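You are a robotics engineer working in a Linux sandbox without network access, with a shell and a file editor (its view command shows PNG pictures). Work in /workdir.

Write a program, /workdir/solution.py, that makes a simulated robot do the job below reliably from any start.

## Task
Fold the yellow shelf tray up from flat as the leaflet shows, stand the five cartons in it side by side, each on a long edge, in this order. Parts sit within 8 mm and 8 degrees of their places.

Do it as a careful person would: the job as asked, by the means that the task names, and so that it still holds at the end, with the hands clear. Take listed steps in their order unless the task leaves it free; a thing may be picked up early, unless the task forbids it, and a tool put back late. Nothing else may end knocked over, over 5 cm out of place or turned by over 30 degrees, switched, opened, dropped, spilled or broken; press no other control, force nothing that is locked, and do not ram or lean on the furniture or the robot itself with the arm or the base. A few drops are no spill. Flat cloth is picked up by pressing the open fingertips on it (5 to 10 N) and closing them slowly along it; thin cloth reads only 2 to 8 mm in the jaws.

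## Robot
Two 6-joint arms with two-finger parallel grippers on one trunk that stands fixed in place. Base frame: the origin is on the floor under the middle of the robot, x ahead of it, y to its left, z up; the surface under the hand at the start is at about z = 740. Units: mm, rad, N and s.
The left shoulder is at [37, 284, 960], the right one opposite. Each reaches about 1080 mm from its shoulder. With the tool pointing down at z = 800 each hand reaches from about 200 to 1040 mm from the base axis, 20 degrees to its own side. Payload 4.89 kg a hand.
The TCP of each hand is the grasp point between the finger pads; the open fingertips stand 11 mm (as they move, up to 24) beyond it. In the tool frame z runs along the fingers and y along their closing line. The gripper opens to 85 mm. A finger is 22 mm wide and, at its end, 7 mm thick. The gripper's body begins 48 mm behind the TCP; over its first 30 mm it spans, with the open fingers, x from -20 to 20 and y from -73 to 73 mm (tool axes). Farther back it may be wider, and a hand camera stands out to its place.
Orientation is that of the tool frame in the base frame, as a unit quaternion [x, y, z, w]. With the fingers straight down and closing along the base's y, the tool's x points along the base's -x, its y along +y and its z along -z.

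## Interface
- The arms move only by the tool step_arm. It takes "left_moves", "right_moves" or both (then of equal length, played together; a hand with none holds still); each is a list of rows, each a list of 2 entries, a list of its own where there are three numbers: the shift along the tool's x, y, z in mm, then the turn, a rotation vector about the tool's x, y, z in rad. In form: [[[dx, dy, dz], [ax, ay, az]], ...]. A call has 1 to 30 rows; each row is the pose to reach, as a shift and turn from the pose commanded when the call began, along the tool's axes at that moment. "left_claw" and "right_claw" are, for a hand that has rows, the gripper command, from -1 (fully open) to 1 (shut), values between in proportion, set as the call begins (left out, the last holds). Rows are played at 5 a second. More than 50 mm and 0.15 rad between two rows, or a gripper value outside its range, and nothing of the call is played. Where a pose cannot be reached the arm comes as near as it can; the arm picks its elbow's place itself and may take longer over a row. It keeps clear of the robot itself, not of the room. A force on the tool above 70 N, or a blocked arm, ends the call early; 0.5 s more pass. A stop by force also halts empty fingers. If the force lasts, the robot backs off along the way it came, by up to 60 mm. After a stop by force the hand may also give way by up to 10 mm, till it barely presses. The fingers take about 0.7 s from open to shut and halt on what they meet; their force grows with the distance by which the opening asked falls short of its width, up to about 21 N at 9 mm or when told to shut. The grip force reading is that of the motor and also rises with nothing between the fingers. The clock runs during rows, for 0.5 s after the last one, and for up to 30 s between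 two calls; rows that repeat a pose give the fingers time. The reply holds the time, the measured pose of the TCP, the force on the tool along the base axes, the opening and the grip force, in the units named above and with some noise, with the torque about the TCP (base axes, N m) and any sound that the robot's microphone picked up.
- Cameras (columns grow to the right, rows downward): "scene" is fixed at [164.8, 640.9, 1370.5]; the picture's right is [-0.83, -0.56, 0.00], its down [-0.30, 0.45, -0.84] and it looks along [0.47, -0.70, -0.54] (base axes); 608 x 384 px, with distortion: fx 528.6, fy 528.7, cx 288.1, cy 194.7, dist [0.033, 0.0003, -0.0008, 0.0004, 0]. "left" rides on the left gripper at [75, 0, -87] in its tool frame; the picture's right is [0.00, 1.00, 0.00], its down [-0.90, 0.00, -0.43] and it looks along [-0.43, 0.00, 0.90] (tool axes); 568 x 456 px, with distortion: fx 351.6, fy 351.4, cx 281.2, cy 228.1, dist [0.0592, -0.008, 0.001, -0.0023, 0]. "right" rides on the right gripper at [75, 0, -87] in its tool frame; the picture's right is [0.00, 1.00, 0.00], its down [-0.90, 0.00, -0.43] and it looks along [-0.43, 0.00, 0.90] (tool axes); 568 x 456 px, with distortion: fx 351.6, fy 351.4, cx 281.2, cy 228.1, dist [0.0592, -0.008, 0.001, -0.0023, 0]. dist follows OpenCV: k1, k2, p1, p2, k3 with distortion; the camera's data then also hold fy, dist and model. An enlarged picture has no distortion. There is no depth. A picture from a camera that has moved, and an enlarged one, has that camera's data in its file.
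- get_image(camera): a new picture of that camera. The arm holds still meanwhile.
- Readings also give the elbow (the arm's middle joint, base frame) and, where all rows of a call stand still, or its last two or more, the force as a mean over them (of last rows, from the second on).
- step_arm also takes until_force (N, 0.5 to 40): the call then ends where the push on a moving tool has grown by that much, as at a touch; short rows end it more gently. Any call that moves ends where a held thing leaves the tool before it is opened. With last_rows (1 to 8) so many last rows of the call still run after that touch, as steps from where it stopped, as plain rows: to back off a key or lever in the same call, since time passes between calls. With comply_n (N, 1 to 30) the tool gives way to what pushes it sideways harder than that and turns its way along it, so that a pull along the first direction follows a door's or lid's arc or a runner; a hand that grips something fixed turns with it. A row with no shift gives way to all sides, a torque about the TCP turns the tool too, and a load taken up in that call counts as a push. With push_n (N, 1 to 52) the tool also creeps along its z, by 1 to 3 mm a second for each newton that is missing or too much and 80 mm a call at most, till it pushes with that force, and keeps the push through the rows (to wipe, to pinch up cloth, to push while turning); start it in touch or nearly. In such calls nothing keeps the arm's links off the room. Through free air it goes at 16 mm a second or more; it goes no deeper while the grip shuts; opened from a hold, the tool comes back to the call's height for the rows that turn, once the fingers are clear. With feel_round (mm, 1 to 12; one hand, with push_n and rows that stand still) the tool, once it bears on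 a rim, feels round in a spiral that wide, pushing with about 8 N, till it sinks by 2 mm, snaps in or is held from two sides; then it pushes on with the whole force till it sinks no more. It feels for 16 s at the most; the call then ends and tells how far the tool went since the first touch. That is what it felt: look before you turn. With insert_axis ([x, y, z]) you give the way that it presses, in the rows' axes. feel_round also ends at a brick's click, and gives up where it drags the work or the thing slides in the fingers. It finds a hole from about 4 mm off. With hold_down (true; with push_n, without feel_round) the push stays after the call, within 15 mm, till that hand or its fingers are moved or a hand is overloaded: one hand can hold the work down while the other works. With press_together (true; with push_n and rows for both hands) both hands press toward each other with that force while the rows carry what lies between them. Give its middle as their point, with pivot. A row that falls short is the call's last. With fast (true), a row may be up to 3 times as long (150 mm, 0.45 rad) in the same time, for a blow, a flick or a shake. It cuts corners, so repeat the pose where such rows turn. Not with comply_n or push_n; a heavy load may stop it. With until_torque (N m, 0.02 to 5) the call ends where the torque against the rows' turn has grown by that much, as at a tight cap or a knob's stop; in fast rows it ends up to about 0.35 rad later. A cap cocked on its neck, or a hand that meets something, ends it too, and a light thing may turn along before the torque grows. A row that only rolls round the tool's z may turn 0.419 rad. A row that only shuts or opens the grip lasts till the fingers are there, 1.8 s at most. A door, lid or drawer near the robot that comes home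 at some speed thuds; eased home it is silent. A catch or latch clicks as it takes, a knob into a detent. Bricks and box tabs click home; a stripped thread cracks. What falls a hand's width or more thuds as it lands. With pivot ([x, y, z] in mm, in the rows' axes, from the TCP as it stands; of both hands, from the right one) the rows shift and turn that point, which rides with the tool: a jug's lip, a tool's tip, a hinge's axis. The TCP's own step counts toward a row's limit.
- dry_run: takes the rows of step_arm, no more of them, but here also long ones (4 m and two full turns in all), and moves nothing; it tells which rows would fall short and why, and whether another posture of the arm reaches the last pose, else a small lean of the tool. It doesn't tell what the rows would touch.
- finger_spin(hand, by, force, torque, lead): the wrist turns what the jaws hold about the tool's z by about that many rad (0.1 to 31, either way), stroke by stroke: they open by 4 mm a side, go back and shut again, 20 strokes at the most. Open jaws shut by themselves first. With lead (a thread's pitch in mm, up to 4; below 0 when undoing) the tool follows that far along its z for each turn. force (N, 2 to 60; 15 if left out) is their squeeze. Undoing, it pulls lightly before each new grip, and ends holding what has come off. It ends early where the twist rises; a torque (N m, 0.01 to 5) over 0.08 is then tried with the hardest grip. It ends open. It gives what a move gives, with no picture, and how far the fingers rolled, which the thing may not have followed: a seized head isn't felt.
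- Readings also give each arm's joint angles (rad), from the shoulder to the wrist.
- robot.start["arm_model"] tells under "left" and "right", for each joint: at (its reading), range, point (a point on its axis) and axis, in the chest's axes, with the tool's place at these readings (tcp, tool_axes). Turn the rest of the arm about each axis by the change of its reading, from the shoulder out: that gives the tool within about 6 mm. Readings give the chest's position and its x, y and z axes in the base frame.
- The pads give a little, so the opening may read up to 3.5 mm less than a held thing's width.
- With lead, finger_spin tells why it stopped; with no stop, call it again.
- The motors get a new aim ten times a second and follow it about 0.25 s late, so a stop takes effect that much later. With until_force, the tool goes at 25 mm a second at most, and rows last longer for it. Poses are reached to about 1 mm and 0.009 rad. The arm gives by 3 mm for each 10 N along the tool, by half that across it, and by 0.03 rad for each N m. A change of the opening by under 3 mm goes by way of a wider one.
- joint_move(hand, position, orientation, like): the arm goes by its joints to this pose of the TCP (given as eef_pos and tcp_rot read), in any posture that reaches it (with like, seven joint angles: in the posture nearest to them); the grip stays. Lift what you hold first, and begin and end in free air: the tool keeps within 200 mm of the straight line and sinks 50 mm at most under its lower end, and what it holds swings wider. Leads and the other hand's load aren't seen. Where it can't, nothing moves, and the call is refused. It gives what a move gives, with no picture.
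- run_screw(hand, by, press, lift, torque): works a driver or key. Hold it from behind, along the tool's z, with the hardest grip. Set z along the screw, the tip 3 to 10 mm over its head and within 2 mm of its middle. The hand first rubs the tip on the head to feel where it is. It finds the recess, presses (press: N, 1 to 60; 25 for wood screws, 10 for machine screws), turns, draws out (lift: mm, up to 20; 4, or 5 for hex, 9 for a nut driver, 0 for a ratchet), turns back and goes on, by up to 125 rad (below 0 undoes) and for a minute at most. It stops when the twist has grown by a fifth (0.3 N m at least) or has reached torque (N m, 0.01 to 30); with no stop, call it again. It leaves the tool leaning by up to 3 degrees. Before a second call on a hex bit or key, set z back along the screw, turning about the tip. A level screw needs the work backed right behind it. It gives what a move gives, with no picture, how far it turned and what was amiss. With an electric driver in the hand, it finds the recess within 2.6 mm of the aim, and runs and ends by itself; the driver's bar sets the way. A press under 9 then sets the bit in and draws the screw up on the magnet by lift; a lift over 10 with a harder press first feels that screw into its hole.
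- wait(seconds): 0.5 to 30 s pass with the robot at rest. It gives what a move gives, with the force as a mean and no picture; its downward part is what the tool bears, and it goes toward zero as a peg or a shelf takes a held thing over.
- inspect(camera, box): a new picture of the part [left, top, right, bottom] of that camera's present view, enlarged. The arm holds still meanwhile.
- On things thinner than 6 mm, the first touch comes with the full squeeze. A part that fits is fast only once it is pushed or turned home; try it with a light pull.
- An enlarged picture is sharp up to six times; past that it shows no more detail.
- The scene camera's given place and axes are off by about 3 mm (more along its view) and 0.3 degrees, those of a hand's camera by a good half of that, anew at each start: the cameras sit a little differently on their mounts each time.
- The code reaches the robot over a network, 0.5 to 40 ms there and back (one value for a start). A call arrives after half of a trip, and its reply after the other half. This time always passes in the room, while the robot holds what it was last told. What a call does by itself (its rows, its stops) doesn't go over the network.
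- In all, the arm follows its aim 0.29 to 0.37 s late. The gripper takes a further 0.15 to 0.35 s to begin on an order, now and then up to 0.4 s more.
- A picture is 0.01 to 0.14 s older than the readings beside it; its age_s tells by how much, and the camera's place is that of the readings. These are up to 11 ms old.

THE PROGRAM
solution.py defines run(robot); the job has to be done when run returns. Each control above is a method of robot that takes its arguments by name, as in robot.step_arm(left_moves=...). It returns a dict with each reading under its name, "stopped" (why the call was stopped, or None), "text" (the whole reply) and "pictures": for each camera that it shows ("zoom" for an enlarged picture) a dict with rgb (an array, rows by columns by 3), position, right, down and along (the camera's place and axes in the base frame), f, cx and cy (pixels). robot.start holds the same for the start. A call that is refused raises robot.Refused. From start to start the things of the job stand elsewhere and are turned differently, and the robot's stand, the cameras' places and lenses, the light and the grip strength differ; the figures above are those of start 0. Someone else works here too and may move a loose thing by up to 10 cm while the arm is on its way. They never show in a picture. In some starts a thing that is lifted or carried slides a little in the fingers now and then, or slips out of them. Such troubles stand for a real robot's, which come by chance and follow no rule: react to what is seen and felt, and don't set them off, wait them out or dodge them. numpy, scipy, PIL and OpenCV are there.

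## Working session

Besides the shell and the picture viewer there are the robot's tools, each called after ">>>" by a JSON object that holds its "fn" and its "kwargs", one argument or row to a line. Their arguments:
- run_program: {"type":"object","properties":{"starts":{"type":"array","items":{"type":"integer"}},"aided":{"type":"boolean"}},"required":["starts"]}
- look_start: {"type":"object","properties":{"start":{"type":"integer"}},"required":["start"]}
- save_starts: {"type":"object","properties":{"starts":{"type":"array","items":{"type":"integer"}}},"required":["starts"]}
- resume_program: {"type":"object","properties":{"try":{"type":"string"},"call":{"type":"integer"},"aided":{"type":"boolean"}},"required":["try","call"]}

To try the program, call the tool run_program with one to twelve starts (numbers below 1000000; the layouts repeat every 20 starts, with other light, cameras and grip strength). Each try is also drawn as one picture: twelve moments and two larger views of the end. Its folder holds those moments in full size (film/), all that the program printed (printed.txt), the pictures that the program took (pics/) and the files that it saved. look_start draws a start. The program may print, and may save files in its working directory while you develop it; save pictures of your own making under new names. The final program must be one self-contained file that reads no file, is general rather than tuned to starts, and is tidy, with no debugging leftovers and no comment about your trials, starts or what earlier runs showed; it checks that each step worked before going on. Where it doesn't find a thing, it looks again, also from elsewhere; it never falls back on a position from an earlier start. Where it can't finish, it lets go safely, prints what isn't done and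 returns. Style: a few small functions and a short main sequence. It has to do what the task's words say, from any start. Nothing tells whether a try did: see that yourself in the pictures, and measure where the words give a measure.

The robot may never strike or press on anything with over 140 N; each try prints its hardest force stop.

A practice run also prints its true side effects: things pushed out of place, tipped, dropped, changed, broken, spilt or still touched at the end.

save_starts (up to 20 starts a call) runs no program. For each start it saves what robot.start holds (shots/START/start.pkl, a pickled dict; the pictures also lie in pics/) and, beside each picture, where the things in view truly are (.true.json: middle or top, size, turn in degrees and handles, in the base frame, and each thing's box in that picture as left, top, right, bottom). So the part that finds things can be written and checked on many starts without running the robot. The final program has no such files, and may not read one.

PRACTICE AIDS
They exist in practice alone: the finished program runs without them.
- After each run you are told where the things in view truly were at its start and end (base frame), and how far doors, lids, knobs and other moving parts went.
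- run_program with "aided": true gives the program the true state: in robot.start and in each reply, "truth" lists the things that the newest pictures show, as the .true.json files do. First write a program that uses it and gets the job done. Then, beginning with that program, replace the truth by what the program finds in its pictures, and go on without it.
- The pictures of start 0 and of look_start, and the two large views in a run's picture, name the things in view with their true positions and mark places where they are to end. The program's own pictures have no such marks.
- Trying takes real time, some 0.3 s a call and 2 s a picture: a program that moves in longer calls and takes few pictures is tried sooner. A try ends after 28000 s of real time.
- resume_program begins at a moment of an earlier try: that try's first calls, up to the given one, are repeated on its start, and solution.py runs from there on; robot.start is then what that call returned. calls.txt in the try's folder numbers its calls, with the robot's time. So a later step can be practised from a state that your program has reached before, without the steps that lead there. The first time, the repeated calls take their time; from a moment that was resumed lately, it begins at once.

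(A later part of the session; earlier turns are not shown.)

View /workdir/dev/sheet0.png

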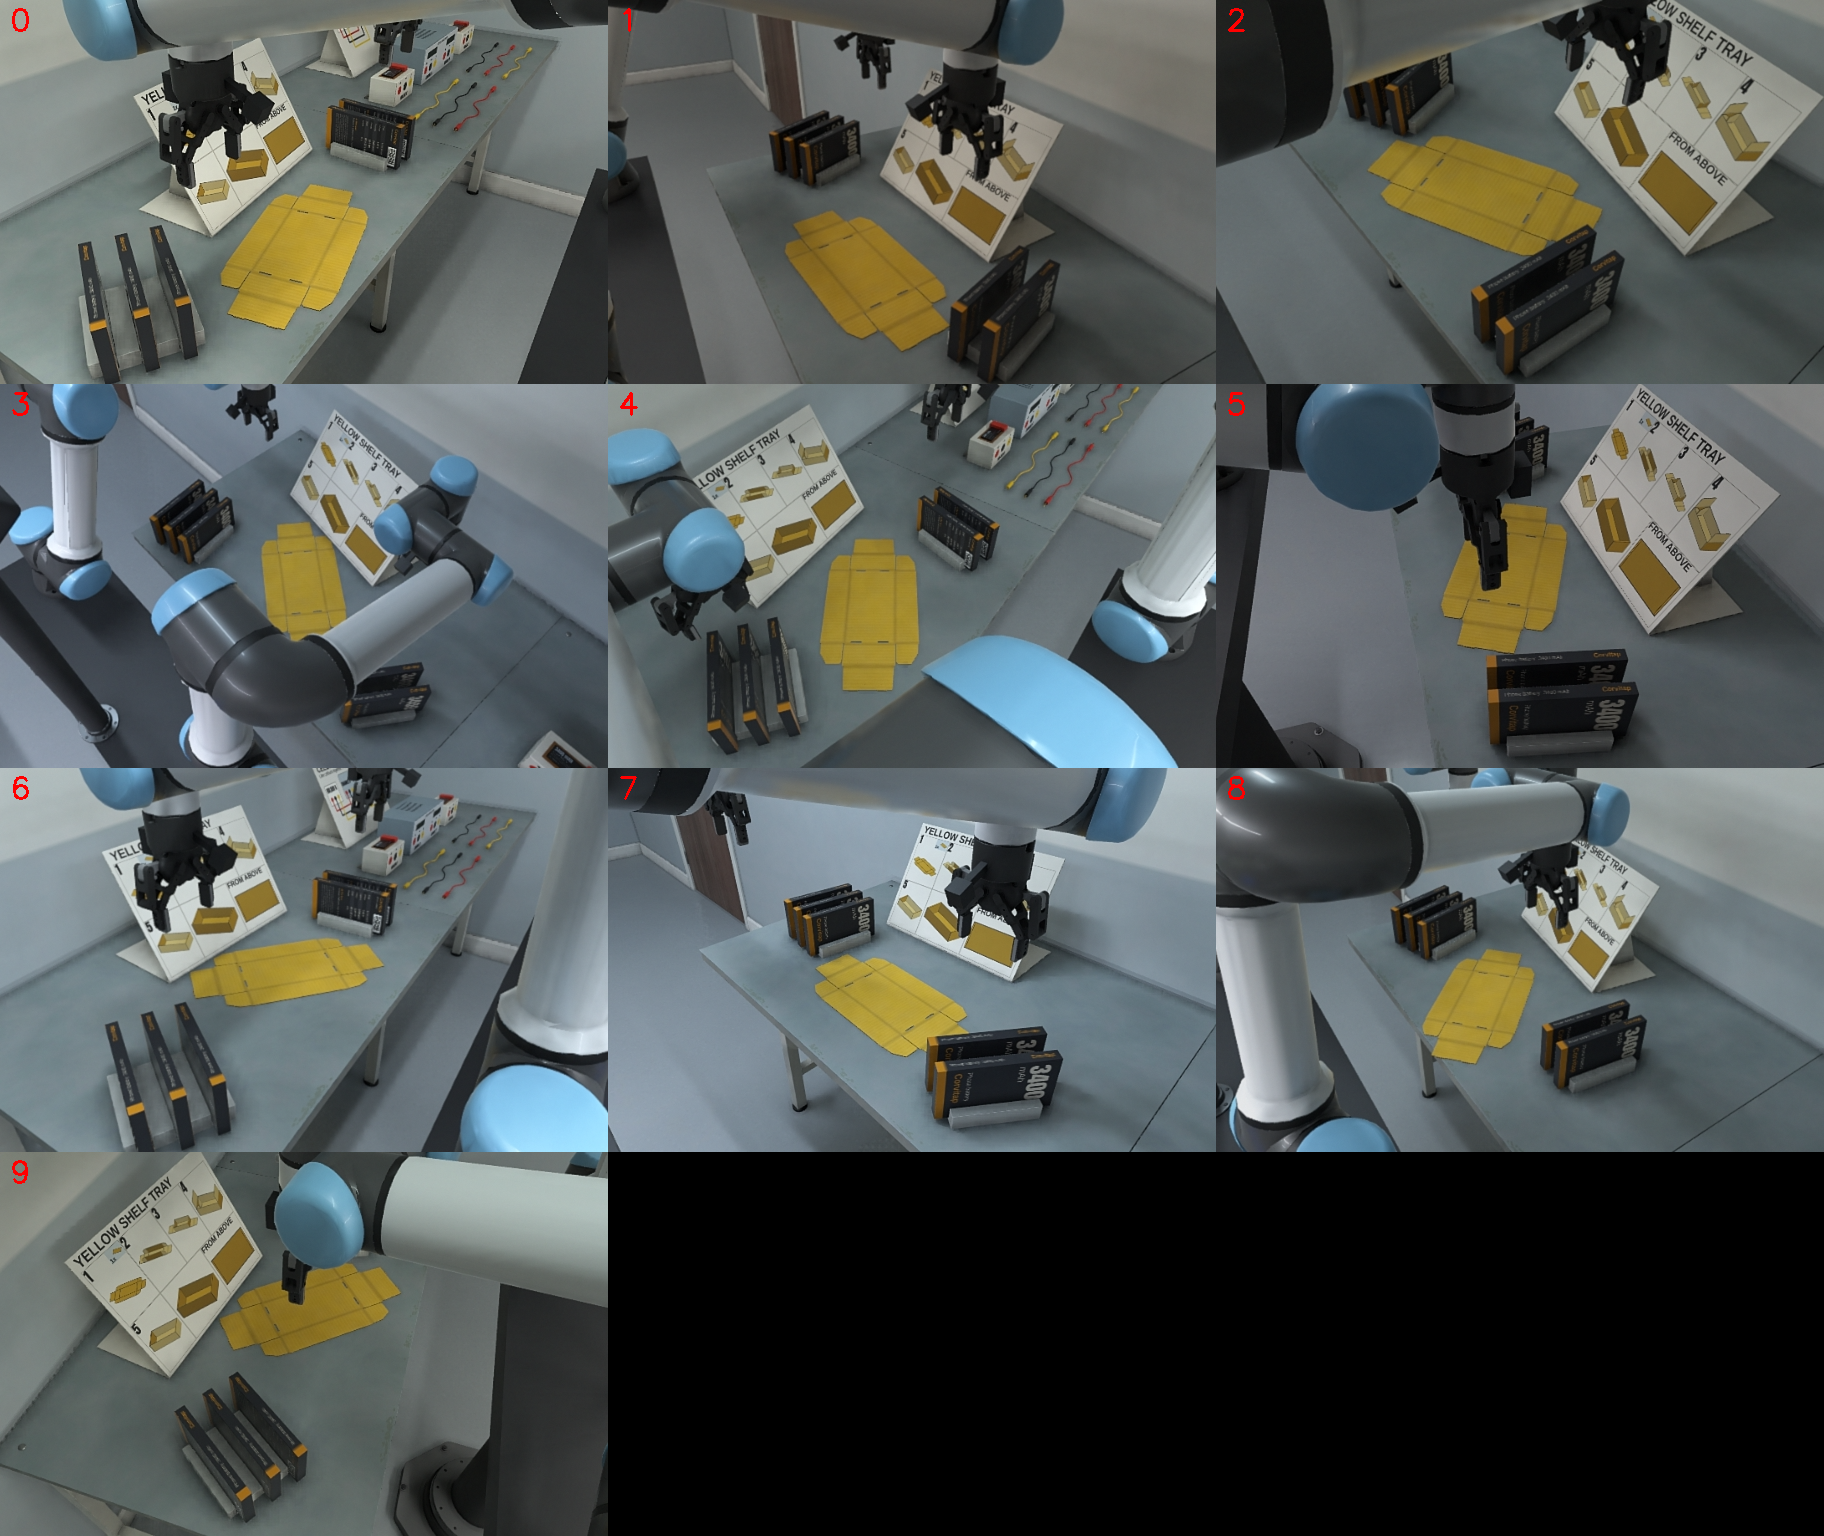

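View /workdir/dev/sheet1.png

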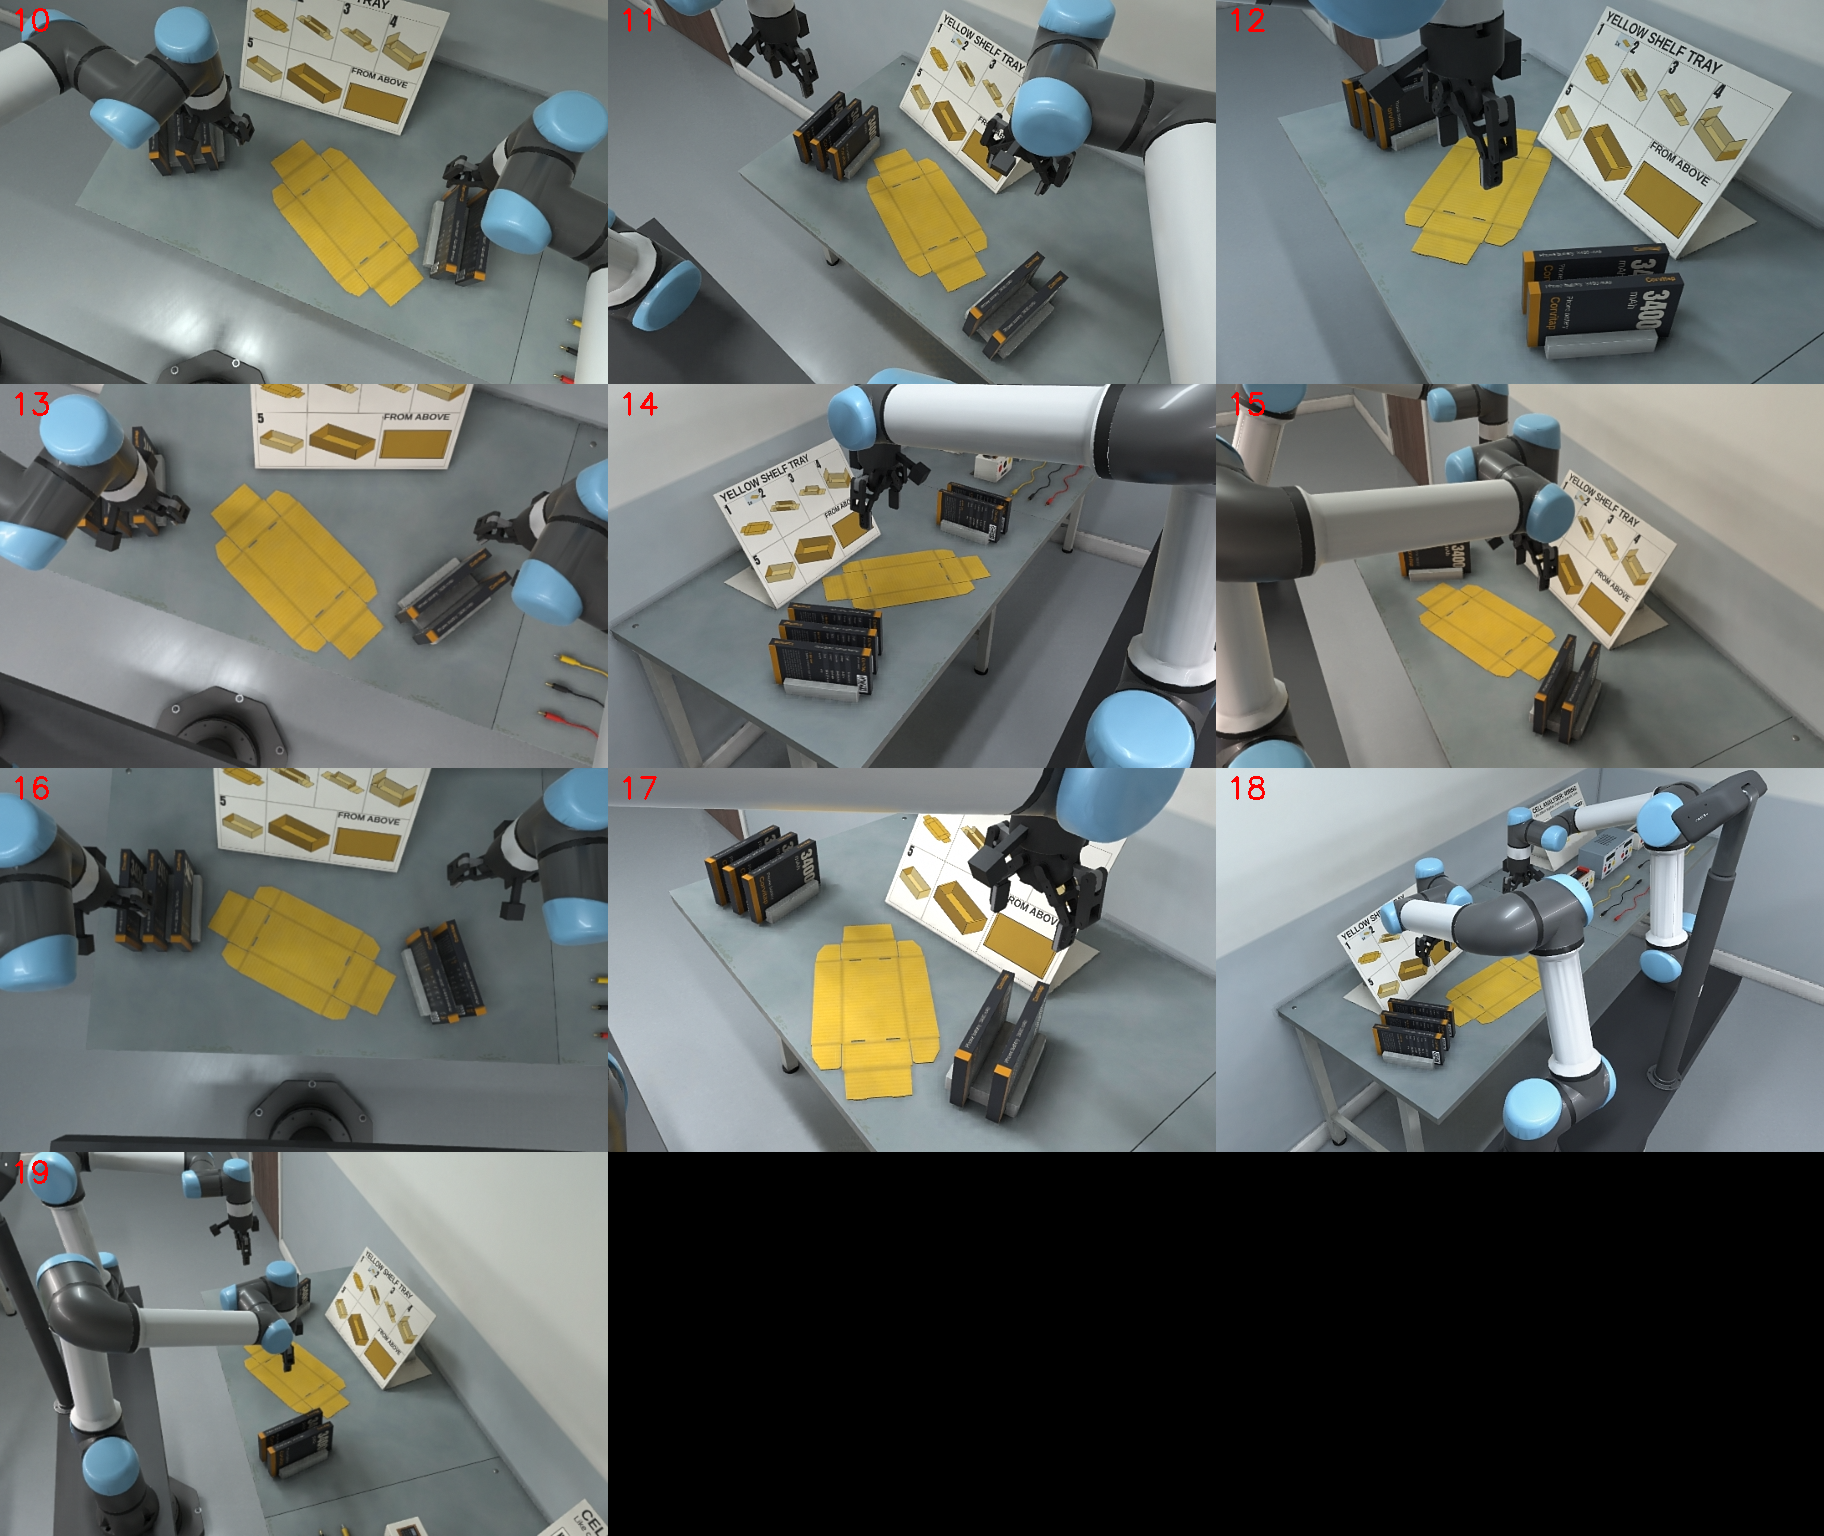

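```bash
cd /workdir; cat > dev/lib.py <<'E'
import numpy as np, cv2
from scipy.spatial.transform import Rotation as Rot, Slerp

def unit(v):
    v=np.asarray(v,float); return v/np.linalg.norm(v)

def down(yaw=0.0):
    return Rot.from_euler('z',yaw).as_matrix()@np.diag([-1.,1,-1])

class Bot:
    def __init__(s,robot):
        s.r=robot; s.last=robot.start
        s.cmd={h:s.pose(h) for h in ('left','right')}
    def pose(s,h):
        return np.array(s.last[h+'_eef_pos'],float),Rot.from_quat(s.last[h+'_tcp_rot']).as_matrix()
    def force(s,h): return np.array(s.last[h+'_wrist_force'])
    def path(s,h,wps,step=40,turn=0.12):
        p,R=s.cmd[h]; out=[]
        for q,Q in wps:
            q=np.asarray(q,float)
            if Q is None: Q=R
            rv=Rot.from_matrix(R.T@Q).as_rotvec()
            n=max(1,int(np.ceil(max(np.linalg.norm(q-p)/step,np.linalg.norm(rv)/turn))))
            for i in range(1,n+1):
                out.append((p+(q-p)*i/n,R@Rot.from_rotvec(rv*i/n).as_matrix()))
            p,R=q,Q
        return out
    def play(s,paths,claws={},**kw):
        n=max(len(v) for v in paths.values())
        paths={h:v+[v[-1]]*(n-len(v)) for h,v in paths.items()}
        for a in range(0,n,30):
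            args=dict(kw)
            for h,v in paths.items():
                p,R=s.cmd[h]
                args[h+'_moves']=[[(R.T@(q-p)).tolist(),Rot.from_matrix(R.T@Q).as_rotvec().tolist()] for q,Q in v[a:a+30]]
                if h in claws: args[h+'_claw']=claws[h]
            s.last=s.r.step_arm(**args)
            for h,v in paths.items(): s.cmd[h]=v[a:a+30][-1]
            if s.last['stopped']:
                print('STOPPED',s.last['stopped'])
                for h in paths: s.cmd[h]=s.pose(h)
                return False
        return True
    def go(s,h,p,R=None,claw=None,step=40,turn=0.12,**kw):
        return s.play({h:s.path(h,[(p,R)],step,turn)},{} if claw is None else {h:claw},**kw)
    def pic(s,c):
        s.last2=s.r.get_image(camera=c); return s.last2['pictures'][c]
E
cat > dev/e1.py <<'E'
def run(robot):
    b=Bot(robot)
    import json
    print(json.dumps(robot.start['truth']))
    r=robot.inspect(camera='scene',box=[310,0,590,270]); print(r['text'])
    r=robot.inspect(camera='scene',box=[350,30,470,130])
    r=robot.inspect(camera='scene',box=[430,60,570,180])
    r=robot.inspect(camera='scene',box=[330,90,440,200])
    b.go('left',[600,400,1100])
    print(b.last['text'], b.last['pictures'].keys())
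    T=[t for t in robot.start['truth'] if t['name']=='yellow shelf tray'][0] if isinstance(robot.start['truth'],list) else None
    c=np.array(T['centre'])
    R=down(np.radians(T['yaw']-90))@Rot.from_euler('y',0.445).as_matrix()
    cam=c+[0,0,330]
    b.go('right',cam-R@[75,0,-87],R,claw=-1)
    b.pic('right'); print(b.last2['text']); print(json.dumps(b.last2['truth']))
    robot.inspect(camera='right',box=[0,100,284,356])
    robot.inspect(camera='right',box=[284,100,568,356])
    robot.inspect(camera='scene',box=[180,150,330,280])
E
cat dev/lib.py dev/e1.py > solution.py
```

```text
(no output)
```

>>> {"fn": "run_program", "kwargs": {
  "starts": [12],
  "aided": true
}}

```text
start 12: the program ran to its end; ended at 5 s after 10 calls; force stops 0; side effects: none; picture: runs/003_start12/film.png
truly, at the start (base frame, mm): yellow shelf tray middle [766.0, -43.0, 741.0], turned 39.0 degrees; sealed battery carton middle [717.0, 303.0, 800.0], turned 9.0 degrees; sealed battery carton middle [727.0, 247.0, 800.0], turned 9.0 degrees; sealed battery carton middle [736.0, 192.0, 800.0], turned 9.0 degrees; sealed battery carton middle [742.0, -390.0, 800.0], turned -27.0 degrees; sealed battery carton middle [716.0, -440.0, 800.0], turned -27.0 degrees; carton comb middle [727.0, 247.0, 755.0], turned -81.0 degrees; yellow shelf tray right back ear middle [815.0, 101.0, 741.0], turned to 0.0 degrees (shut 90.0, open 0.0); carton comb middle [729.0, -415.0, 755.0], turned -117.0 degrees; yellow shelf tray back wall middle [714.0, 20.0, 741.0], turned to -0.0 degrees (shut 90.0, open 0.0); yellow shelf tray left inner wall middle [619.0, -163.0, 741.0], turned to 0.0 degrees (shut 90.0, open 0.0); yellow shelf tray left wall top middle [640.0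, -146.0, 741.0], turned to 0.0 degrees (shut 90.0, open 0.0); yellow shelf tray left front ear middle [716.0, -186.0, 741.0], turned to -0.0 degrees (shut 90.0, open 0.0); yellow shelf tray right outer wall middle [869.0, 42.0, 741.0], turned to 0.0 degrees (shut 90.0, open 0.0); yellow shelf tray left outer wall middle [662.0, -128.0, 741.0], turned to 0.0 degrees (shut 90.0, open 0.0); yellow shelf tray right wall top middle [891.0, 60.0, 741.0], turned to -0.0 degrees (shut 90.0, open 0.0)
truly, at the end (base frame, mm): yellow shelf tray middle [766.0, -43.0, 741.0], turned 39.0 degrees; sealed battery carton middle [717.0, 303.0, 800.0], turned 9.0 degrees; sealed battery carton middle [727.0, 247.0, 800.0], turned 9.0 degrees; sealed battery carton middle [736.0, 192.0, 800.0], turned 9.0 degrees; sealed battery carton middle [742.0, -390.0, 800.0], turned -27.0 degrees; sealed battery carton middle [716.0, -440.0, 800.0], turned -27.0 degrees; yellow shelf tray front wall middle [817.0, -105.0, 741.0], turned to -0.0 degrees (shut 90.0, open 0.0); yellow shelf tray back wall middle [714.0, 20.0, 741.0], turned to -0.0 degrees (shut 90.0, open 0.0); yellow shelf tray right outer wall middle [869.0, 42.0, 741.0], turned to 0.0 degrees (shut 90.0, open 0.0); yellow shelf tray right front ear middle [916.0, -22.0, 741.0], turned to 0.0 degrees (shut 90.0, open 0.0); yellow shelf tray left outer wall middle [662.0, -128.0, 741.0], turned to 0.0 degrees (shut 90.0, open 0.0); yellow shelf tray left front ear middle [716.0, -186.0, 741.0], turned to -0.0 degrees (shut 90.0, open 0.0); yellow shelf tray right wall top middle [891.0, 60.0, 741.0], turned to -0.0 degrees (shut 90.0, open 0.0); yellow shelf tray left wall top middle [640.0, -146.0, 741.0], turned to 0.0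 degrees (shut 90.0, open 0.0); yellow shelf tray right back ear middle [815.0, 101.0, 741.0], turned to 0.0 degrees (shut 90.0, open 0.0); yellow shelf tray left back ear middle [615.0, -63.0, 741.0], turned to -0.0 degrees (shut 90.0, open 0.0)
truly, parts that move: yellow shelf tray right back ear turns from 90 (shut) to 0 (open) degrees: 0 at the start, 0 to 0 on the way, 0 at the end; yellow shelf tray back wall turns from 90 (shut) to 0 (open) degrees: -0 at the start, -0 to -0 on the way, -0 at the end; yellow shelf tray left inner wall turns from 90 (shut) to 0 (open) degrees: 0 at the start, 0 to 0 on the way, 0 at the end; yellow shelf tray left wall top turns from 90 (shut) to 0 (open) degrees: 0 at the start, 0 to 0 on the way, 0 at the end; yellow shelf tray left front ear turns from 90 (shut) to 0 (open) degrees: -0 at the start, -0 to -0 on the way, -0 at the end; yellow shelf tray right outer wall turns from 90 (shut) to 0 (open) degrees: 0 at the start, 0 to 0 on the way, 0 at the end; yellow shelf tray left outer wall turns from 90 (shut) to 0 (open) degrees: 0 at the start, 0 to 0 on the way, 0 at the end; yellow shelf tray right wall top turns from 90 (shut) to 0 (open) degrees: -0 at the start, -0 to -0 on the way, -0 at the end
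, 192.0, 800.0], "size": [198.0, 21.0, 109.0], "yaw": 9.0, "tilt": 0, "foot_top_z": [746.0, 855.0]}, {"name": "sealed battery carton", "centre": [742.0, -390.0, 800.0], "size": [198.0, 21.0, 109.0], "yaw": -27.0, "tilt": 0, "foot_top_z": [746.0, 855.0]}, {"name": "sealed battery carton", "centre": [716.0, -440.0, 800.0], "size": [198.0, 21.0, 109.0], "yaw": -27.0, "tilt": 0, "foot_top_z": [746.0, 855.0]}, {"name": "yellow shelf tray front wall", "centre": [817.0, -105.0, 741.0], "moves": "turns", "axis": [-0.77, -0.63, 0.0], "pivot": [800.0, -85.0, 741.0], "now": -0.0, "shut_open": [90.0, 0.0]}, {"name": "yellow shelf tray back wall", "centre": [714.0, 20.0, 741.0], "moves": "turns", "axis": [0.77, 0.63, 0.0], "pivot": [731.0, 0.0, 741.0], "now": -0.0, "shut_open": [90.0, 0.0]}, {"name": "yellow shelf tray right outer wall", "centre": [869.0, 42.0, 741.0], "moves": "turns", "axis": [0.63, -0.77, 0.0], "pivot": [849.0, 26.0, 741.0], "now": 0.0, "shut_open": [90.0, 0.0]}, {"name": "yellow shelf tray right front ear", "centre": [916.0, -22.0, 741.0], "handles": [[928.0, -7.0, 741.0]], "moves": "turns", "axis": [0.63, -0.77, 0.0], "pivot": [899.0, -39.0, 741.0], "now": 0.0, "shut_open": [90.0, 0.0]}, {"name": "yellow shelf tray left outer wall", "centre": [662.0, -128.0, 741.0], "moves": "turns", "axis": [-0.63, 0.77, 0.0], "pivot": [682.0, -111.0, 741.0], "now": 0.0, "shut_open": [90.0, 0.0]}, {"name": "yellow shelf tray left front ear", "centre": [716.0, -186.0, 741.0], "handles": [[699.0, -195.0, 741.0]], "moves": "turns", "axis": [-0.63, 0.77, 0.0], "pivot": [736.0, -173.0, 741.0], "now": -0.0, "shut_open": [90.0, 0.0]}, {"name": "yellow shelf tray right wall top", "centre": [891.0, 60.0, 741.0], "moves": "turns", "axis": [0.63, -0.77, 0.0], "pivot": [889.0, 59.0, 741.0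], "now": -0.0, "shut_open": [90.0, 0.0]}, {"name": "yellow shelf tray left wall top", "centre": [640.0, -146.0, 741.0], "moves": "turns", "axis": [-0.63, 0.77, 0.0], "pivot": [642.0, -144.0, 741.0], "now": 0.0, "shut_open": [90.0, 0.0]}, {"name": "yellow shelf tray right back ear", "centre": [815.0, 101.0, 741.0], "handles": [[832.0, 110.0, 741.0]], "moves": "turns", "axis": [0.63, -0.77, 0.0], "pivot": [795.0, 87.0, 741.0], "now": 0.0, "shut_open": [90.0, 0.0]}, {"name": "yellow shelf tray left back ear", "centre": [615.0, -63.0, 741.0], "handles": [[603.0, -78.0, 741.0]], "moves": "turns", "axis": [-0.63, 0.77, 0.0], "pivot": [632.0, -47.0, 741.0], "now": -0.0, "shut_open": [90.0, 0.0]}]
```

```bash
cd /workdir; ls -R runs/003_start12; cat runs/003_start12/calls.txt; grep -v '^\[' runs/003_start12/printed.txt | cut -c1-300
```

```text
runs/003_start12:
calls.txt
film
film.png
pics
printed.txt
solution.py

runs/003_start12/film:
00_0s.png
01_0s.png
02_0s.png
03_0s.png
04_0s.png
05_0s.png
06_5s.png
07_5s.png
08_5s.png
09_5s.png
10_5s.png
11_5s.png

runs/003_start12/pics:
000_left.json
000_left.png
000_right.json
000_right.png
000_scene.json
000_scene.png
001_zoom.json
001_zoom.png
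002_zoom.json
002_zoom.png
003_zoom.json
003_zoom.png
004_zoom.json
004_zoom.png
007_right.json
007_right.png
008_zoom.json
008_zoom.png
009_zoom.json
009_zoom.png
010_zoom.json
010_zoom.png
1 0.1 s inspect
2 0.1 s inspect
3 0.2 s inspect
4 0.2 s inspect
5 1.9 s step_arm
6 4.7 s step_arm
7 4.7 s get_image
8 4.7 s inspect
9 4.8 s inspect
10 4.8 s inspect
1.43 times; it has an f, cx and cy of its own
clock: 1.9
left_eef_pos: [597.5, 399.0, 1098.9]
left_tcp_rot: [-0.001, 1.0, -0.002, 0.001]
left_wrist_force: [-0.3, 0.2, 0.0]
left_torque: [-0.04, -0.01, 0.04]
left_grip_width: 85.3
left_grasp_force: 0.0
left_joint angles: [-0.215, 0.073, 0.0, 1.607, 1.682, 1.567, -0.213]
left_elbow: [92.1, 420.2, 1383.5]
right_eef_pos: [574.9, -351.2, 1050.7]
right_tcp_rot: [-0.001, 1.0, 0.0, 0.0]
right_wrist_force: [0.1, -0.7, -1.3]
right_torque: [0.01, 0.03, -0.02]
right_grip_width: 85.1
right_grasp_force: 0.1
right_joint angles: [-0.129, 0.049, 0.0, 1.758, 1.806, 1.571, -0.129]
right_elbow: [80.3, -416.5, 1384.2]
left joints allow a turn about the tool's z of: [2.793, -3.142]
chest position: [0.0, -0.0, 959.9]
chest axes: [[1.0, 0.0001, -0.0001], [-0.0001, 1.0, 0.0], [0.0001, 0.0, 1.0]] dict_keys([])
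taken
```

View /workdir/runs/003_start12/pics/001_zoom.png

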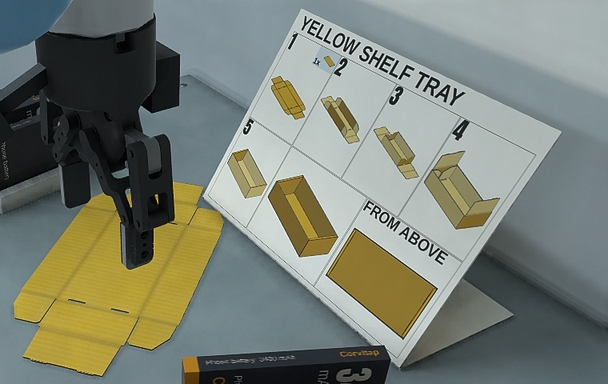

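View /workdir/runs/003_start12/pics/002_zoom.png

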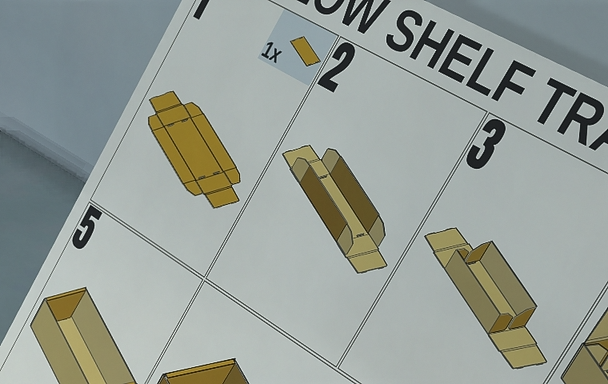

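View /workdir/runs/003_start12/pics/003_zoom.png

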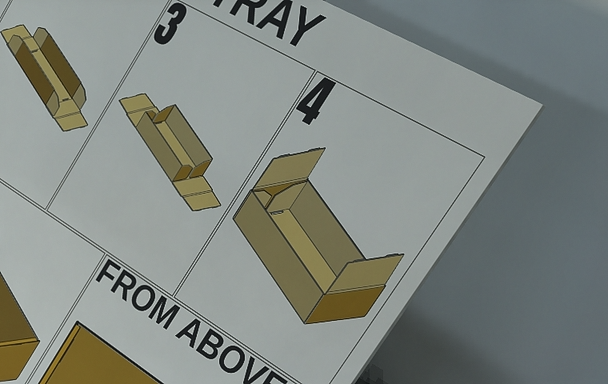

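View /workdir/runs/003_start12/pics/007_right.png

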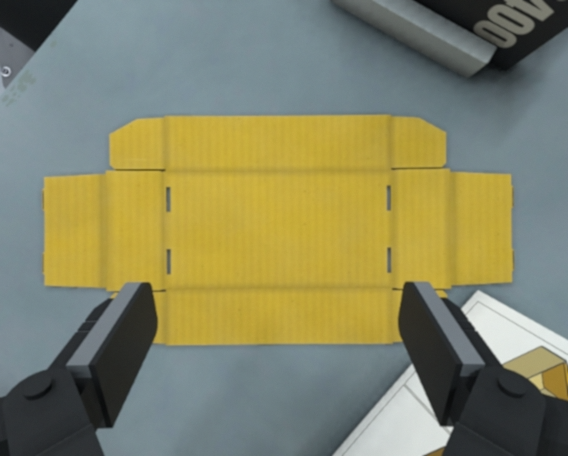

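View /workdir/runs/003_start12/pics/008_zoom.png

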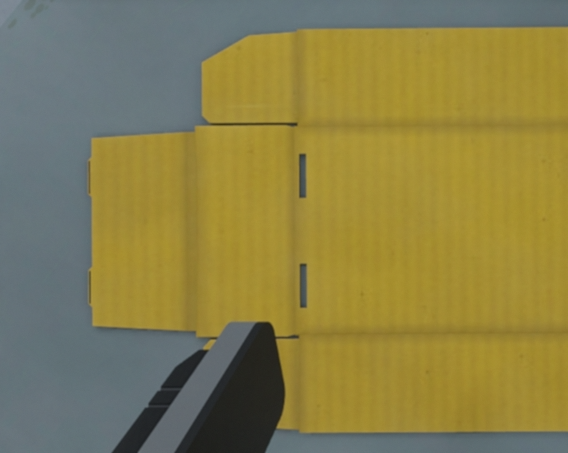

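View /workdir/runs/003_start12/film.png

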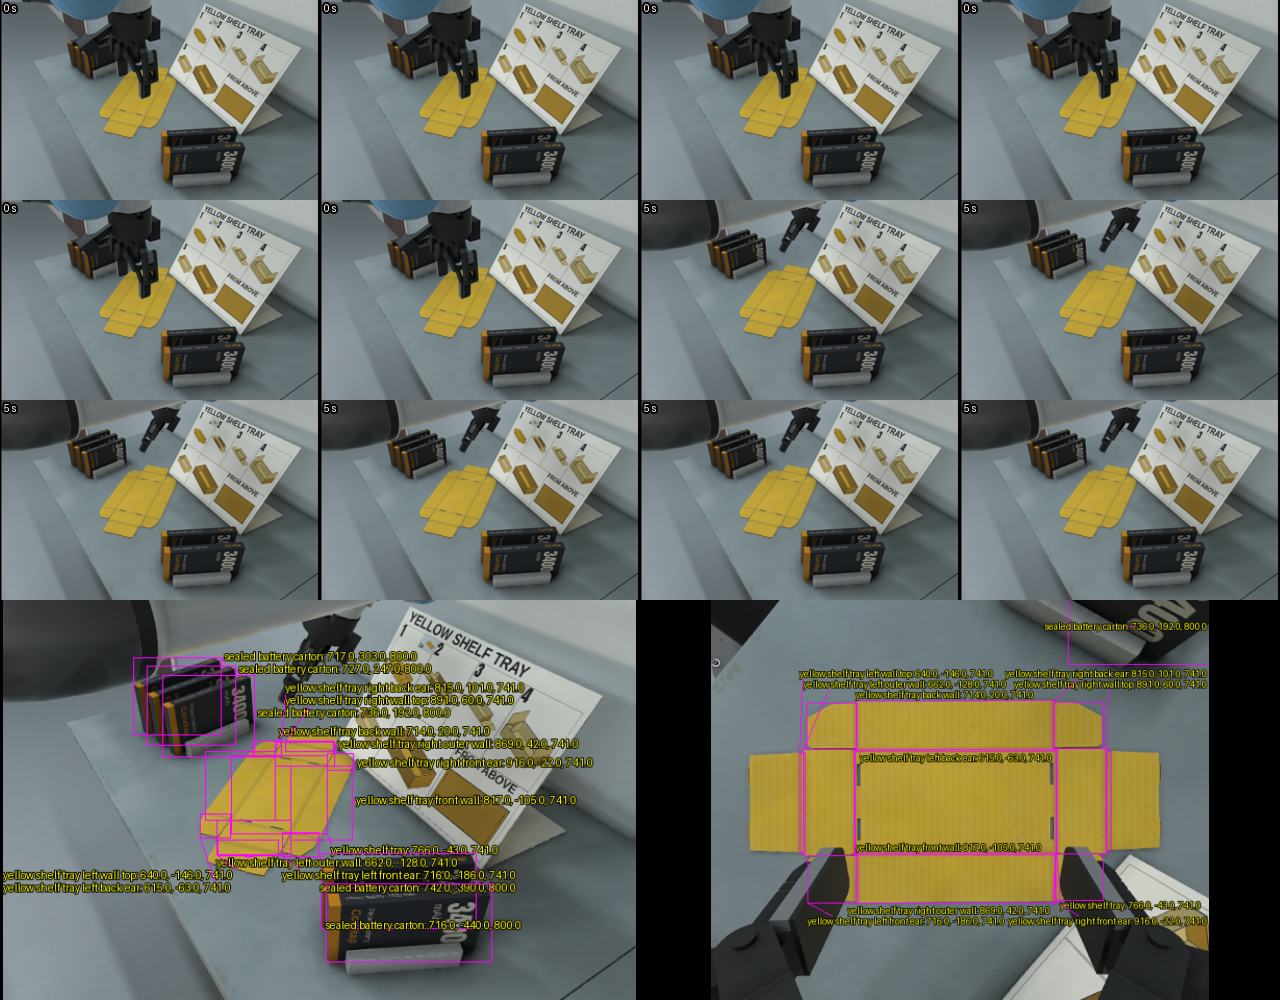

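```bash
cd /workdir; cat > dev/geo.py <<'E'
import json,numpy as np,collections
acc=collections.defaultdict(list)
for s in range(20):
    th={}
    for c in ['scene','left','right']:
        for t in json.load(open(f'shots/{s}/pics/000_{c}.true.json'))['things']:
            th[t['name']]=t
    T=th['yellow shelf tray'];c=np.array(T['centre']);a=np.radians(T['yaw'])
    R=np.array([[np.cos(a),np.sin(a),0],[-np.sin(a),np.cos(a),0],[0,0,1]])
    for n,t in th.items():
        if 'moves' in t:
            k=n.split()[-2:] if 'ear' not in n else ['ear']
            k=' '.join(k).replace('front','long').replace('back','long')
            acc[k].append(np.abs(np.r_[R@(t['centre']-c),R@(t['pivot']-c),R@(t.get('handles',[c])[0]-c)]))
for k,v in acc.items(): print(k,len(v),np.round(np.mean(v,0),1))
import cv2
j=json.load(open('runs/003_start12/pics/008_zoom.json'));print(j)
im=cv2.imread('runs/003_start12/pics/008_zoom.png')
c=np.array([766,-43,741.5]);a=np.radians(39)
U=np.array([np.cos(a),np.sin(a),0]);V=np.array([-np.sin(a),np.cos(a),0])
u,v=np.meshgrid(np.arange(-230,-80,1/6),np.arange(115,-115,-1/6))
P=c+u[...,None]*U+v[...,None]*V-j['position']
z=P@j['along'];x=j['cx']+j['f']*(P@j['right'])/z;y=j['cy']+j['f']*(P@j['down'])/z
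o=cv2.remap(im,x.astype('f4'),y.astype('f4'),cv2.INTER_CUBIC)
for k in range(-230,-80,10): cv2.line(o,((k+230)*6,0),((k+230)*6,1380),(0,0,255),1);cv2.putText(o,str(k),((k+230)*6,15),0,.4,(255,255,255))
for k in range(-110,115,10): cv2.line(o,(0,(115-k)*6),(900,(115-k)*6),(0,0,255),1);cv2.putText(o,str(k),(0,(115-k)*6),0,.4,(255,255,255))
cv2.imwrite('dev/o.png',o[:1100])
E
python3 dev/geo.py
```

```text
inner wall 34 [190.1   0.8   0.  164.6   0.7   0.  207.9   0.9   0. ]
wall top 32 [162.2   0.7   0.  159.7   0.8   0.    0.    0.    0. ]
ear 47 [129.4  79.4   0.  105.4  81.5   0.  148.4  75.5   0. ]
outer wall 29 [134.    0.6   0.  107.8   0.6   0.    0.    0.    0. ]
long wall 16 [ 0.5 81.2  0.   0.4 55.   0.   0.   0.   0. ]
{'position': [765.9, -40.8, 1071.3], 'right': [0.776, 0.6307, 0.0002], 'down': [0.6307, -0.776, -0.0018], 'along': [-0.001, 0.0016, -1.0], 'f': 626.5, 'cx': 501.8, 'cy': 226.9, 'age_s': 0.031}
```

View /workdir/dev/o.png

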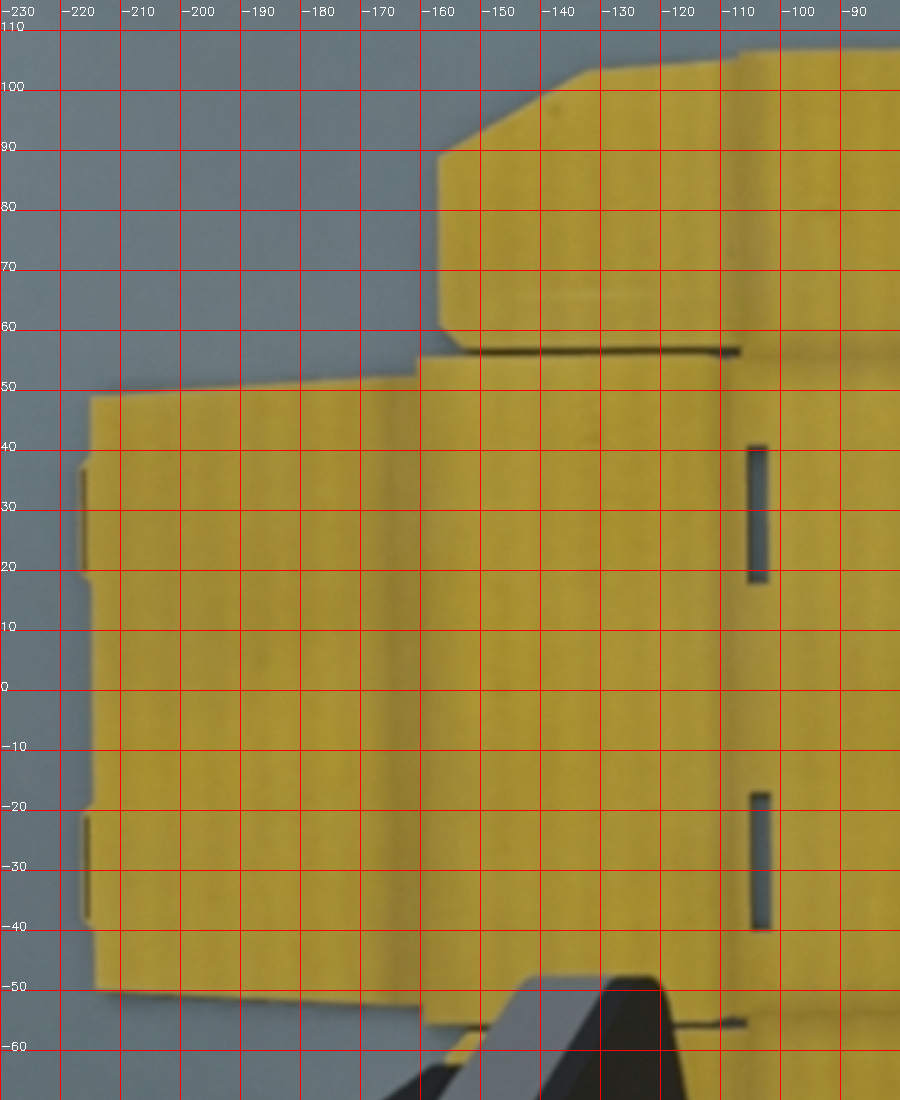

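```bash
cd /workdir; cat >> dev/lib.py <<'E'

def truths(b,cams=('scene',)):
    out={}
    for c in cams:
        b.pic(c)
        for t in b.last2['truth']:
            if 'shelf' in t['name']: out[t['name'].replace('yellow shelf tray','').strip() or 'base']=t
    return out
def show(b,label,cams=('scene',)):
    T=truths(b,cams)
    print(label,{''.join(w[0] for w in k.split()):(t['now'] if 'now' in t else (t['centre'],t['yaw'],t['tilt'])) for k,t in sorted(T.items()) if abs(t.get('now',5))>1})
    return T
class Frame:
    def __init__(s,c,yaw):
        s.c=np.array([c[0],c[1],740.]); s.R=Rot.from_euler('z',yaw).as_matrix()
    def p(s,u,v,z): return s.c+s.R@[u,v,z]
    def inv(s,p): return s.R.T@(np.asarray(p)-s.c)
def st(b,h,F,tip=0):
    p,R=b.pose(h)
    return f"{h} p={np.round(F.inv(p+R[:,2]*tip),1)} f={np.round(F.R.T@b.force(h),1)} w={b.last[h+'_grip_width']}"
E
cat > dev/e2.py <<'E'
def run(robot):
    b=Bot(robot)
    T=[t for t in robot.start['truth'] if t['name']=='yellow shelf tray'][0]
    yaw=np.radians(T['yaw']%180)
    F=Frame(T['centre'],yaw)   # u to the left, v toward the robot
    R=down(yaw-np.pi/2)
    b.play({'left':b.path('left',[(F.p(60,125,200),R),(F.p(60,125,40),R)]),'right':b.path('right',[(F.p(-80,-30,200),R),(F.p(-80,-30,40),R)])},{'left':1,'right':1})
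    print(st(b,'left',F),st(b,'right',F))
    b.go('right',F.p(-80,-30,10),step=3,until_force=3); print(b.last['text'][-600:]); print(st(b,'right',F))
    b.cmd['right']=b.pose('right')
    b.play({'right':[b.cmd['right']]*4},push_n=20,hold_down=True);print(st(b,'right',F))
    b.go('left',F.p(60,125,10),step=3,until_force=2); print(st(b,'left',F))
    z=F.inv(b.pose('left')[0])[2]
    b.go('left',F.p(60,125,z+0.3));print(st(b,'left',F))
    b.go('left',F.p(60,110,z+0.3),step=1,until_force=3);print(st(b,'left',F))
    v0=F.inv(b.pose('left')[0])[1]
    show(b,'touch')
    for a in (5,10,20,30,45,60,75,90):
        t=np.radians(a)
        b.go('left',F.p(60,v0-51.5*(1-np.cos(t))-1-a/15,z+min(51.5*np.sin(t),30)),step=2);print(a,st(b,'left',F))
        show(b,'')
    b.go('left',F.p(60,125,60));show(b,'released')
    robot.wait(seconds=10);show(b,'later')
E
cat dev/lib.py dev/e2.py > solution.py
```

```text
(no output)
```

>>> {"fn": "run_program", "kwargs": {
  "starts": [7],
  "aided": true
}}

```text
start 7: the program ran to its end; ended at 38 s after 27 calls; force stops 0; side effects: st tray is still touched; picture: runs/004_start7/film.png
truly, at the start (base frame, mm): yellow shelf tray middle [706.0, -24.0, 741.0], turned -91.0 degrees; sealed battery carton middle [794.0, 347.0, 800.0], turned -8.0 degrees; sealed battery carton middle [786.0, 292.0, 800.0], turned -8.0 degrees; sealed battery carton middle [779.0, 236.0, 800.0], turned -8.0 degrees; sealed battery carton middle [663.0, -314.0, 800.0], turned -35.0 degrees; sealed battery carton middle [631.0, -360.0, 800.0], turned -35.0 degrees; carton comb middle [647.0, -337.0, 755.0], turned -125.0 degrees; yellow shelf tray right inner wall middle [701.0, -214.0, 741.0], turned to -0.0 degrees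 (shut 90.0, open 0.0); yellow shelf tray right wall top middle [702.0, -186.0, 741.0], turned to -0.0 degrees (shut 90.0, open 0.0); yellow shelf tray right outer wall middle [703.0, -158.0, 741.0], turned to 0.0 degrees (shut 90.0, open 0.0); yellow shelf tray right front ear middle [623.0, -151.0, 741.0], turned to 0.0 degrees (shut 90.0, open 0.0); yellow shelf tray right back ear middle [782.0, -155.0, 741.0], turned to 0.0 degrees (shut 90.0, open 0.0); yellow shelf tray left front ear middle [629.0, 107.0, 741.0], turned to -0.0 degrees (shut 90.0, open 0.0); yellow shelf tray left inner wall middle [710.0, 166.0, 741.0], turned to -0.0 degrees (shut 90.0, open 0.0); yellow shelf tray left wall top middle [709.0, 139.0, 741.0], turned to -0.0 degrees (shut 90.0, open 0.0); carton comb middle [786.0, 292.0, 755.0], turned -98.0 degrees
truly, at the end (base frame, mm): yellow shelf tray middle [706.0, -23.0, 741.0], turned -91.0 degrees; sealed battery carton middle [794.0, 347.0, 800.0], turned -8.0 degrees; sealed battery carton middle [786.0, 292.0, 800.0], turned -8.0 degrees; sealed battery carton middle [779.0, 236.0, 800.0], turned -8.0 degrees; sealed battery carton middle [663.0, -314.0, 800.0], turned -35.0 degrees; sealed battery carton middle [631.0, -360.0, 800.0], turned -35.0 degrees; yellow shelf tray right outer wall middle [704.0, -157.0, 741.0], turned to 0.0 degrees (shut 90.0, open 0.0); yellow shelf tray right back ear middle [783.0, -154.0, 741.0], turned to 0.0 degrees (shut 90.0, open 0.0); yellow shelf tray right wall top middle [703.0, -186.0, 741.0], turned to -0.0 degrees (shut 90.0, open 0.0); yellow shelf tray front wall middle [625.0, -22.0, 741.0], turned to 0.9 degrees (shut 90.0, open 0.0); yellow shelf tray back wall middle [788.0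, -25.0, 741.0], turned to 0.0 degrees (shut 90.0, open 0.0); yellow shelf tray left front ear middle [630.0, 108.0, 741.0], turned to -0.0 degrees (shut 90.0, open 0.0); yellow shelf tray right inner wall middle [703.0, -213.0, 741.0], turned to -0.0 degrees (shut 90.0, open 0.0); yellow shelf tray right front ear middle [624.0, -151.0, 741.0], turned to 0.0 degrees (shut 90.0, open 0.0); yellow shelf tray left outer wall middle [709.0, 111.0, 741.0], turned to -0.0 degrees (shut 90.0, open 0.0); yellow shelf tray left wall top middle [710.0, 139.0, 741.0], turned to -0.0 degrees (shut 90.0, open 0.0)
truly, parts that move: yellow shelf tray right inner wall turns from 90 (shut) to 0 (open) degrees: -0 at the start, -0 to -0 on the way, -0 at the end; yellow shelf tray right wall top turns from 90 (shut) to 0 (open) degrees: -0 at the start, -0 to -0 on the way, -0 at the end; yellow shelf tray right outer wall turns from 90 (shut) to 0 (open) degrees: 0 at the start, 0 to 0 on the way, 0 at the end; yellow shelf tray right front ear turns from 90 (shut) to 0 (open) degrees: 0 at the start, 0 to 0 on the way, 0 at the end; yellow shelf tray right back ear turns from 90 (shut) to 0 (open) degrees: 0 at the start, 0 to 0 on the way, 0 at the end; yellow shelf tray left front ear turns from 90 (shut) to 0 (open) degrees: -0 at the start, -0 to -0 on the way, -0 at the end; yellow shelf tray left inner wall turns from 90 (shut) to 0 (open) degrees: -0 at the start, -0 to -0 on the way, -0 at the end; yellow shelf tray left wall top turns from 90 (shut) to 0 (open) degrees: -0 at the start, -0 to -0 on the way, -0 at the end
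left p=[ 59.4 125.9  38.5] f=[ 0.9 -0.5  0.5] w=0.0 right p=[-80.5 -29.5  39. ] f=[-0.2 -0.6  0.3] w=0.2
STOPPED stopped in row 7 (right hand): the force on the tool changed by as much as was asked; the commanded pose now lies on the row's line, as far along as the tool got
 -105.1, 765.8]
right_tcp_rot: [0.01, 1.0, 0.0, 0.0]
right_wrist_force: [-0.6, 0.2, 0.5]
right_torque: [-0.02, 0.02, -0.01]
right_grip_width: 0.2
right_grasp_force: 33.1
right_joint angles: [0.257, 0.845, 0.0, 1.368, 2.211, 1.571, 0.274]
right_elbow: [365.2, -334.6, 1242.8]
right joints allow a turn about the tool's z of: [2.793, -3.316]
chest position: [-0.1, 0.2, 960.1]
chest axes: [[1.0, 0.0, 0.0], [0.0, 1.0, 0.0], [0.0, 0.0, 1.0]]
stopped in row 7 (right hand): the force on the tool changed by as much as was asked; the commanded pose now lies on the row's line, as far along as the tool got
right p=[-80.6 -29.4  25.8] f=[0.2 0.6 0.5] w=0.2
right p=[-80.6 -29.4  25.4] f=[-2.5  5.2 21.3] w=0.2
STOPPED stopped in row 7 (left hand): the force on the tool changed by as much as was asked; the commanded pose now lies on the row's line, as far along as the tool got
left p=[ 60.4 127.7  23.9] f=[ 0.2 -1.  -0.1] w=0.0
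left p=[ 58.7 123.7  24.3] f=[-0.9  0.5 -0.6] w=0.0
STOPPED stopped in row 9 (left hand): the force on the tool changed by as much as was asked; the commanded pose now lies on the row's line, as far along as the tool got
left p=[ 58.6 118.   24.5] f=[0.2 0.4 0. ] w=0.0
touch {'b': ([706.0, -24.0, 741.0], -91.0, 0)}
5 left p=[ 60.1 116.6  28.3] f=[-0.6 -0.7 -0.1] w=0.0
 {'b': ([706.0, -24.0, 741.0], -91.0, 0)}
10 left p=[ 60.9 116.   33. ] f=[-0.8 -0.9  0.5] w=0.0
 {'b': ([706.0, -24.0, 741.0], -91.0, 0)}
20 left p=[ 60.  112.5  42.2] f=[-1.   0.2  0.1] w=0.0
 {'b': ([706.0, -24.0, 741.0], -91.0, 0)}
30 left p=[ 60.9 108.5  50.3] f=[-0.3 -0.1  0.3] w=0.0
 {'b': ([706.0, -24.0, 741.0], -91.0, 0)}
45 left p=[60.8 99.6 53.5] f=[-0.4  0.9  0.5] w=0.0
 {'b': ([706.0, -23.0, 741.0], -91.0, 0)}
60 left p=[60.1 87.4 53.8] f=[ 0.8 -0.8  0.7] w=0.0
 {'b': ([706.0, -23.0, 741.0], -91.0, 0)}
75 left p=[60.4 73.9 53.6] f=[-1.3 -0.7 -0.8] w=0.0
 {'b': ([706.0, -23.0, 741.0], -91.0, 0)}
90 left p=[60.6 59.7 54. ] f=[-0.4  0.7  0.8] w=0.0
 {'b': ([706.0, -23.0, 741.0], -91.0, 0)}
released {'b': ([706.0, -23.0, 741.0], -91.0, 0)}
later {'b': ([706.0, -23.0, 741.0], -91.0, 0)}
```

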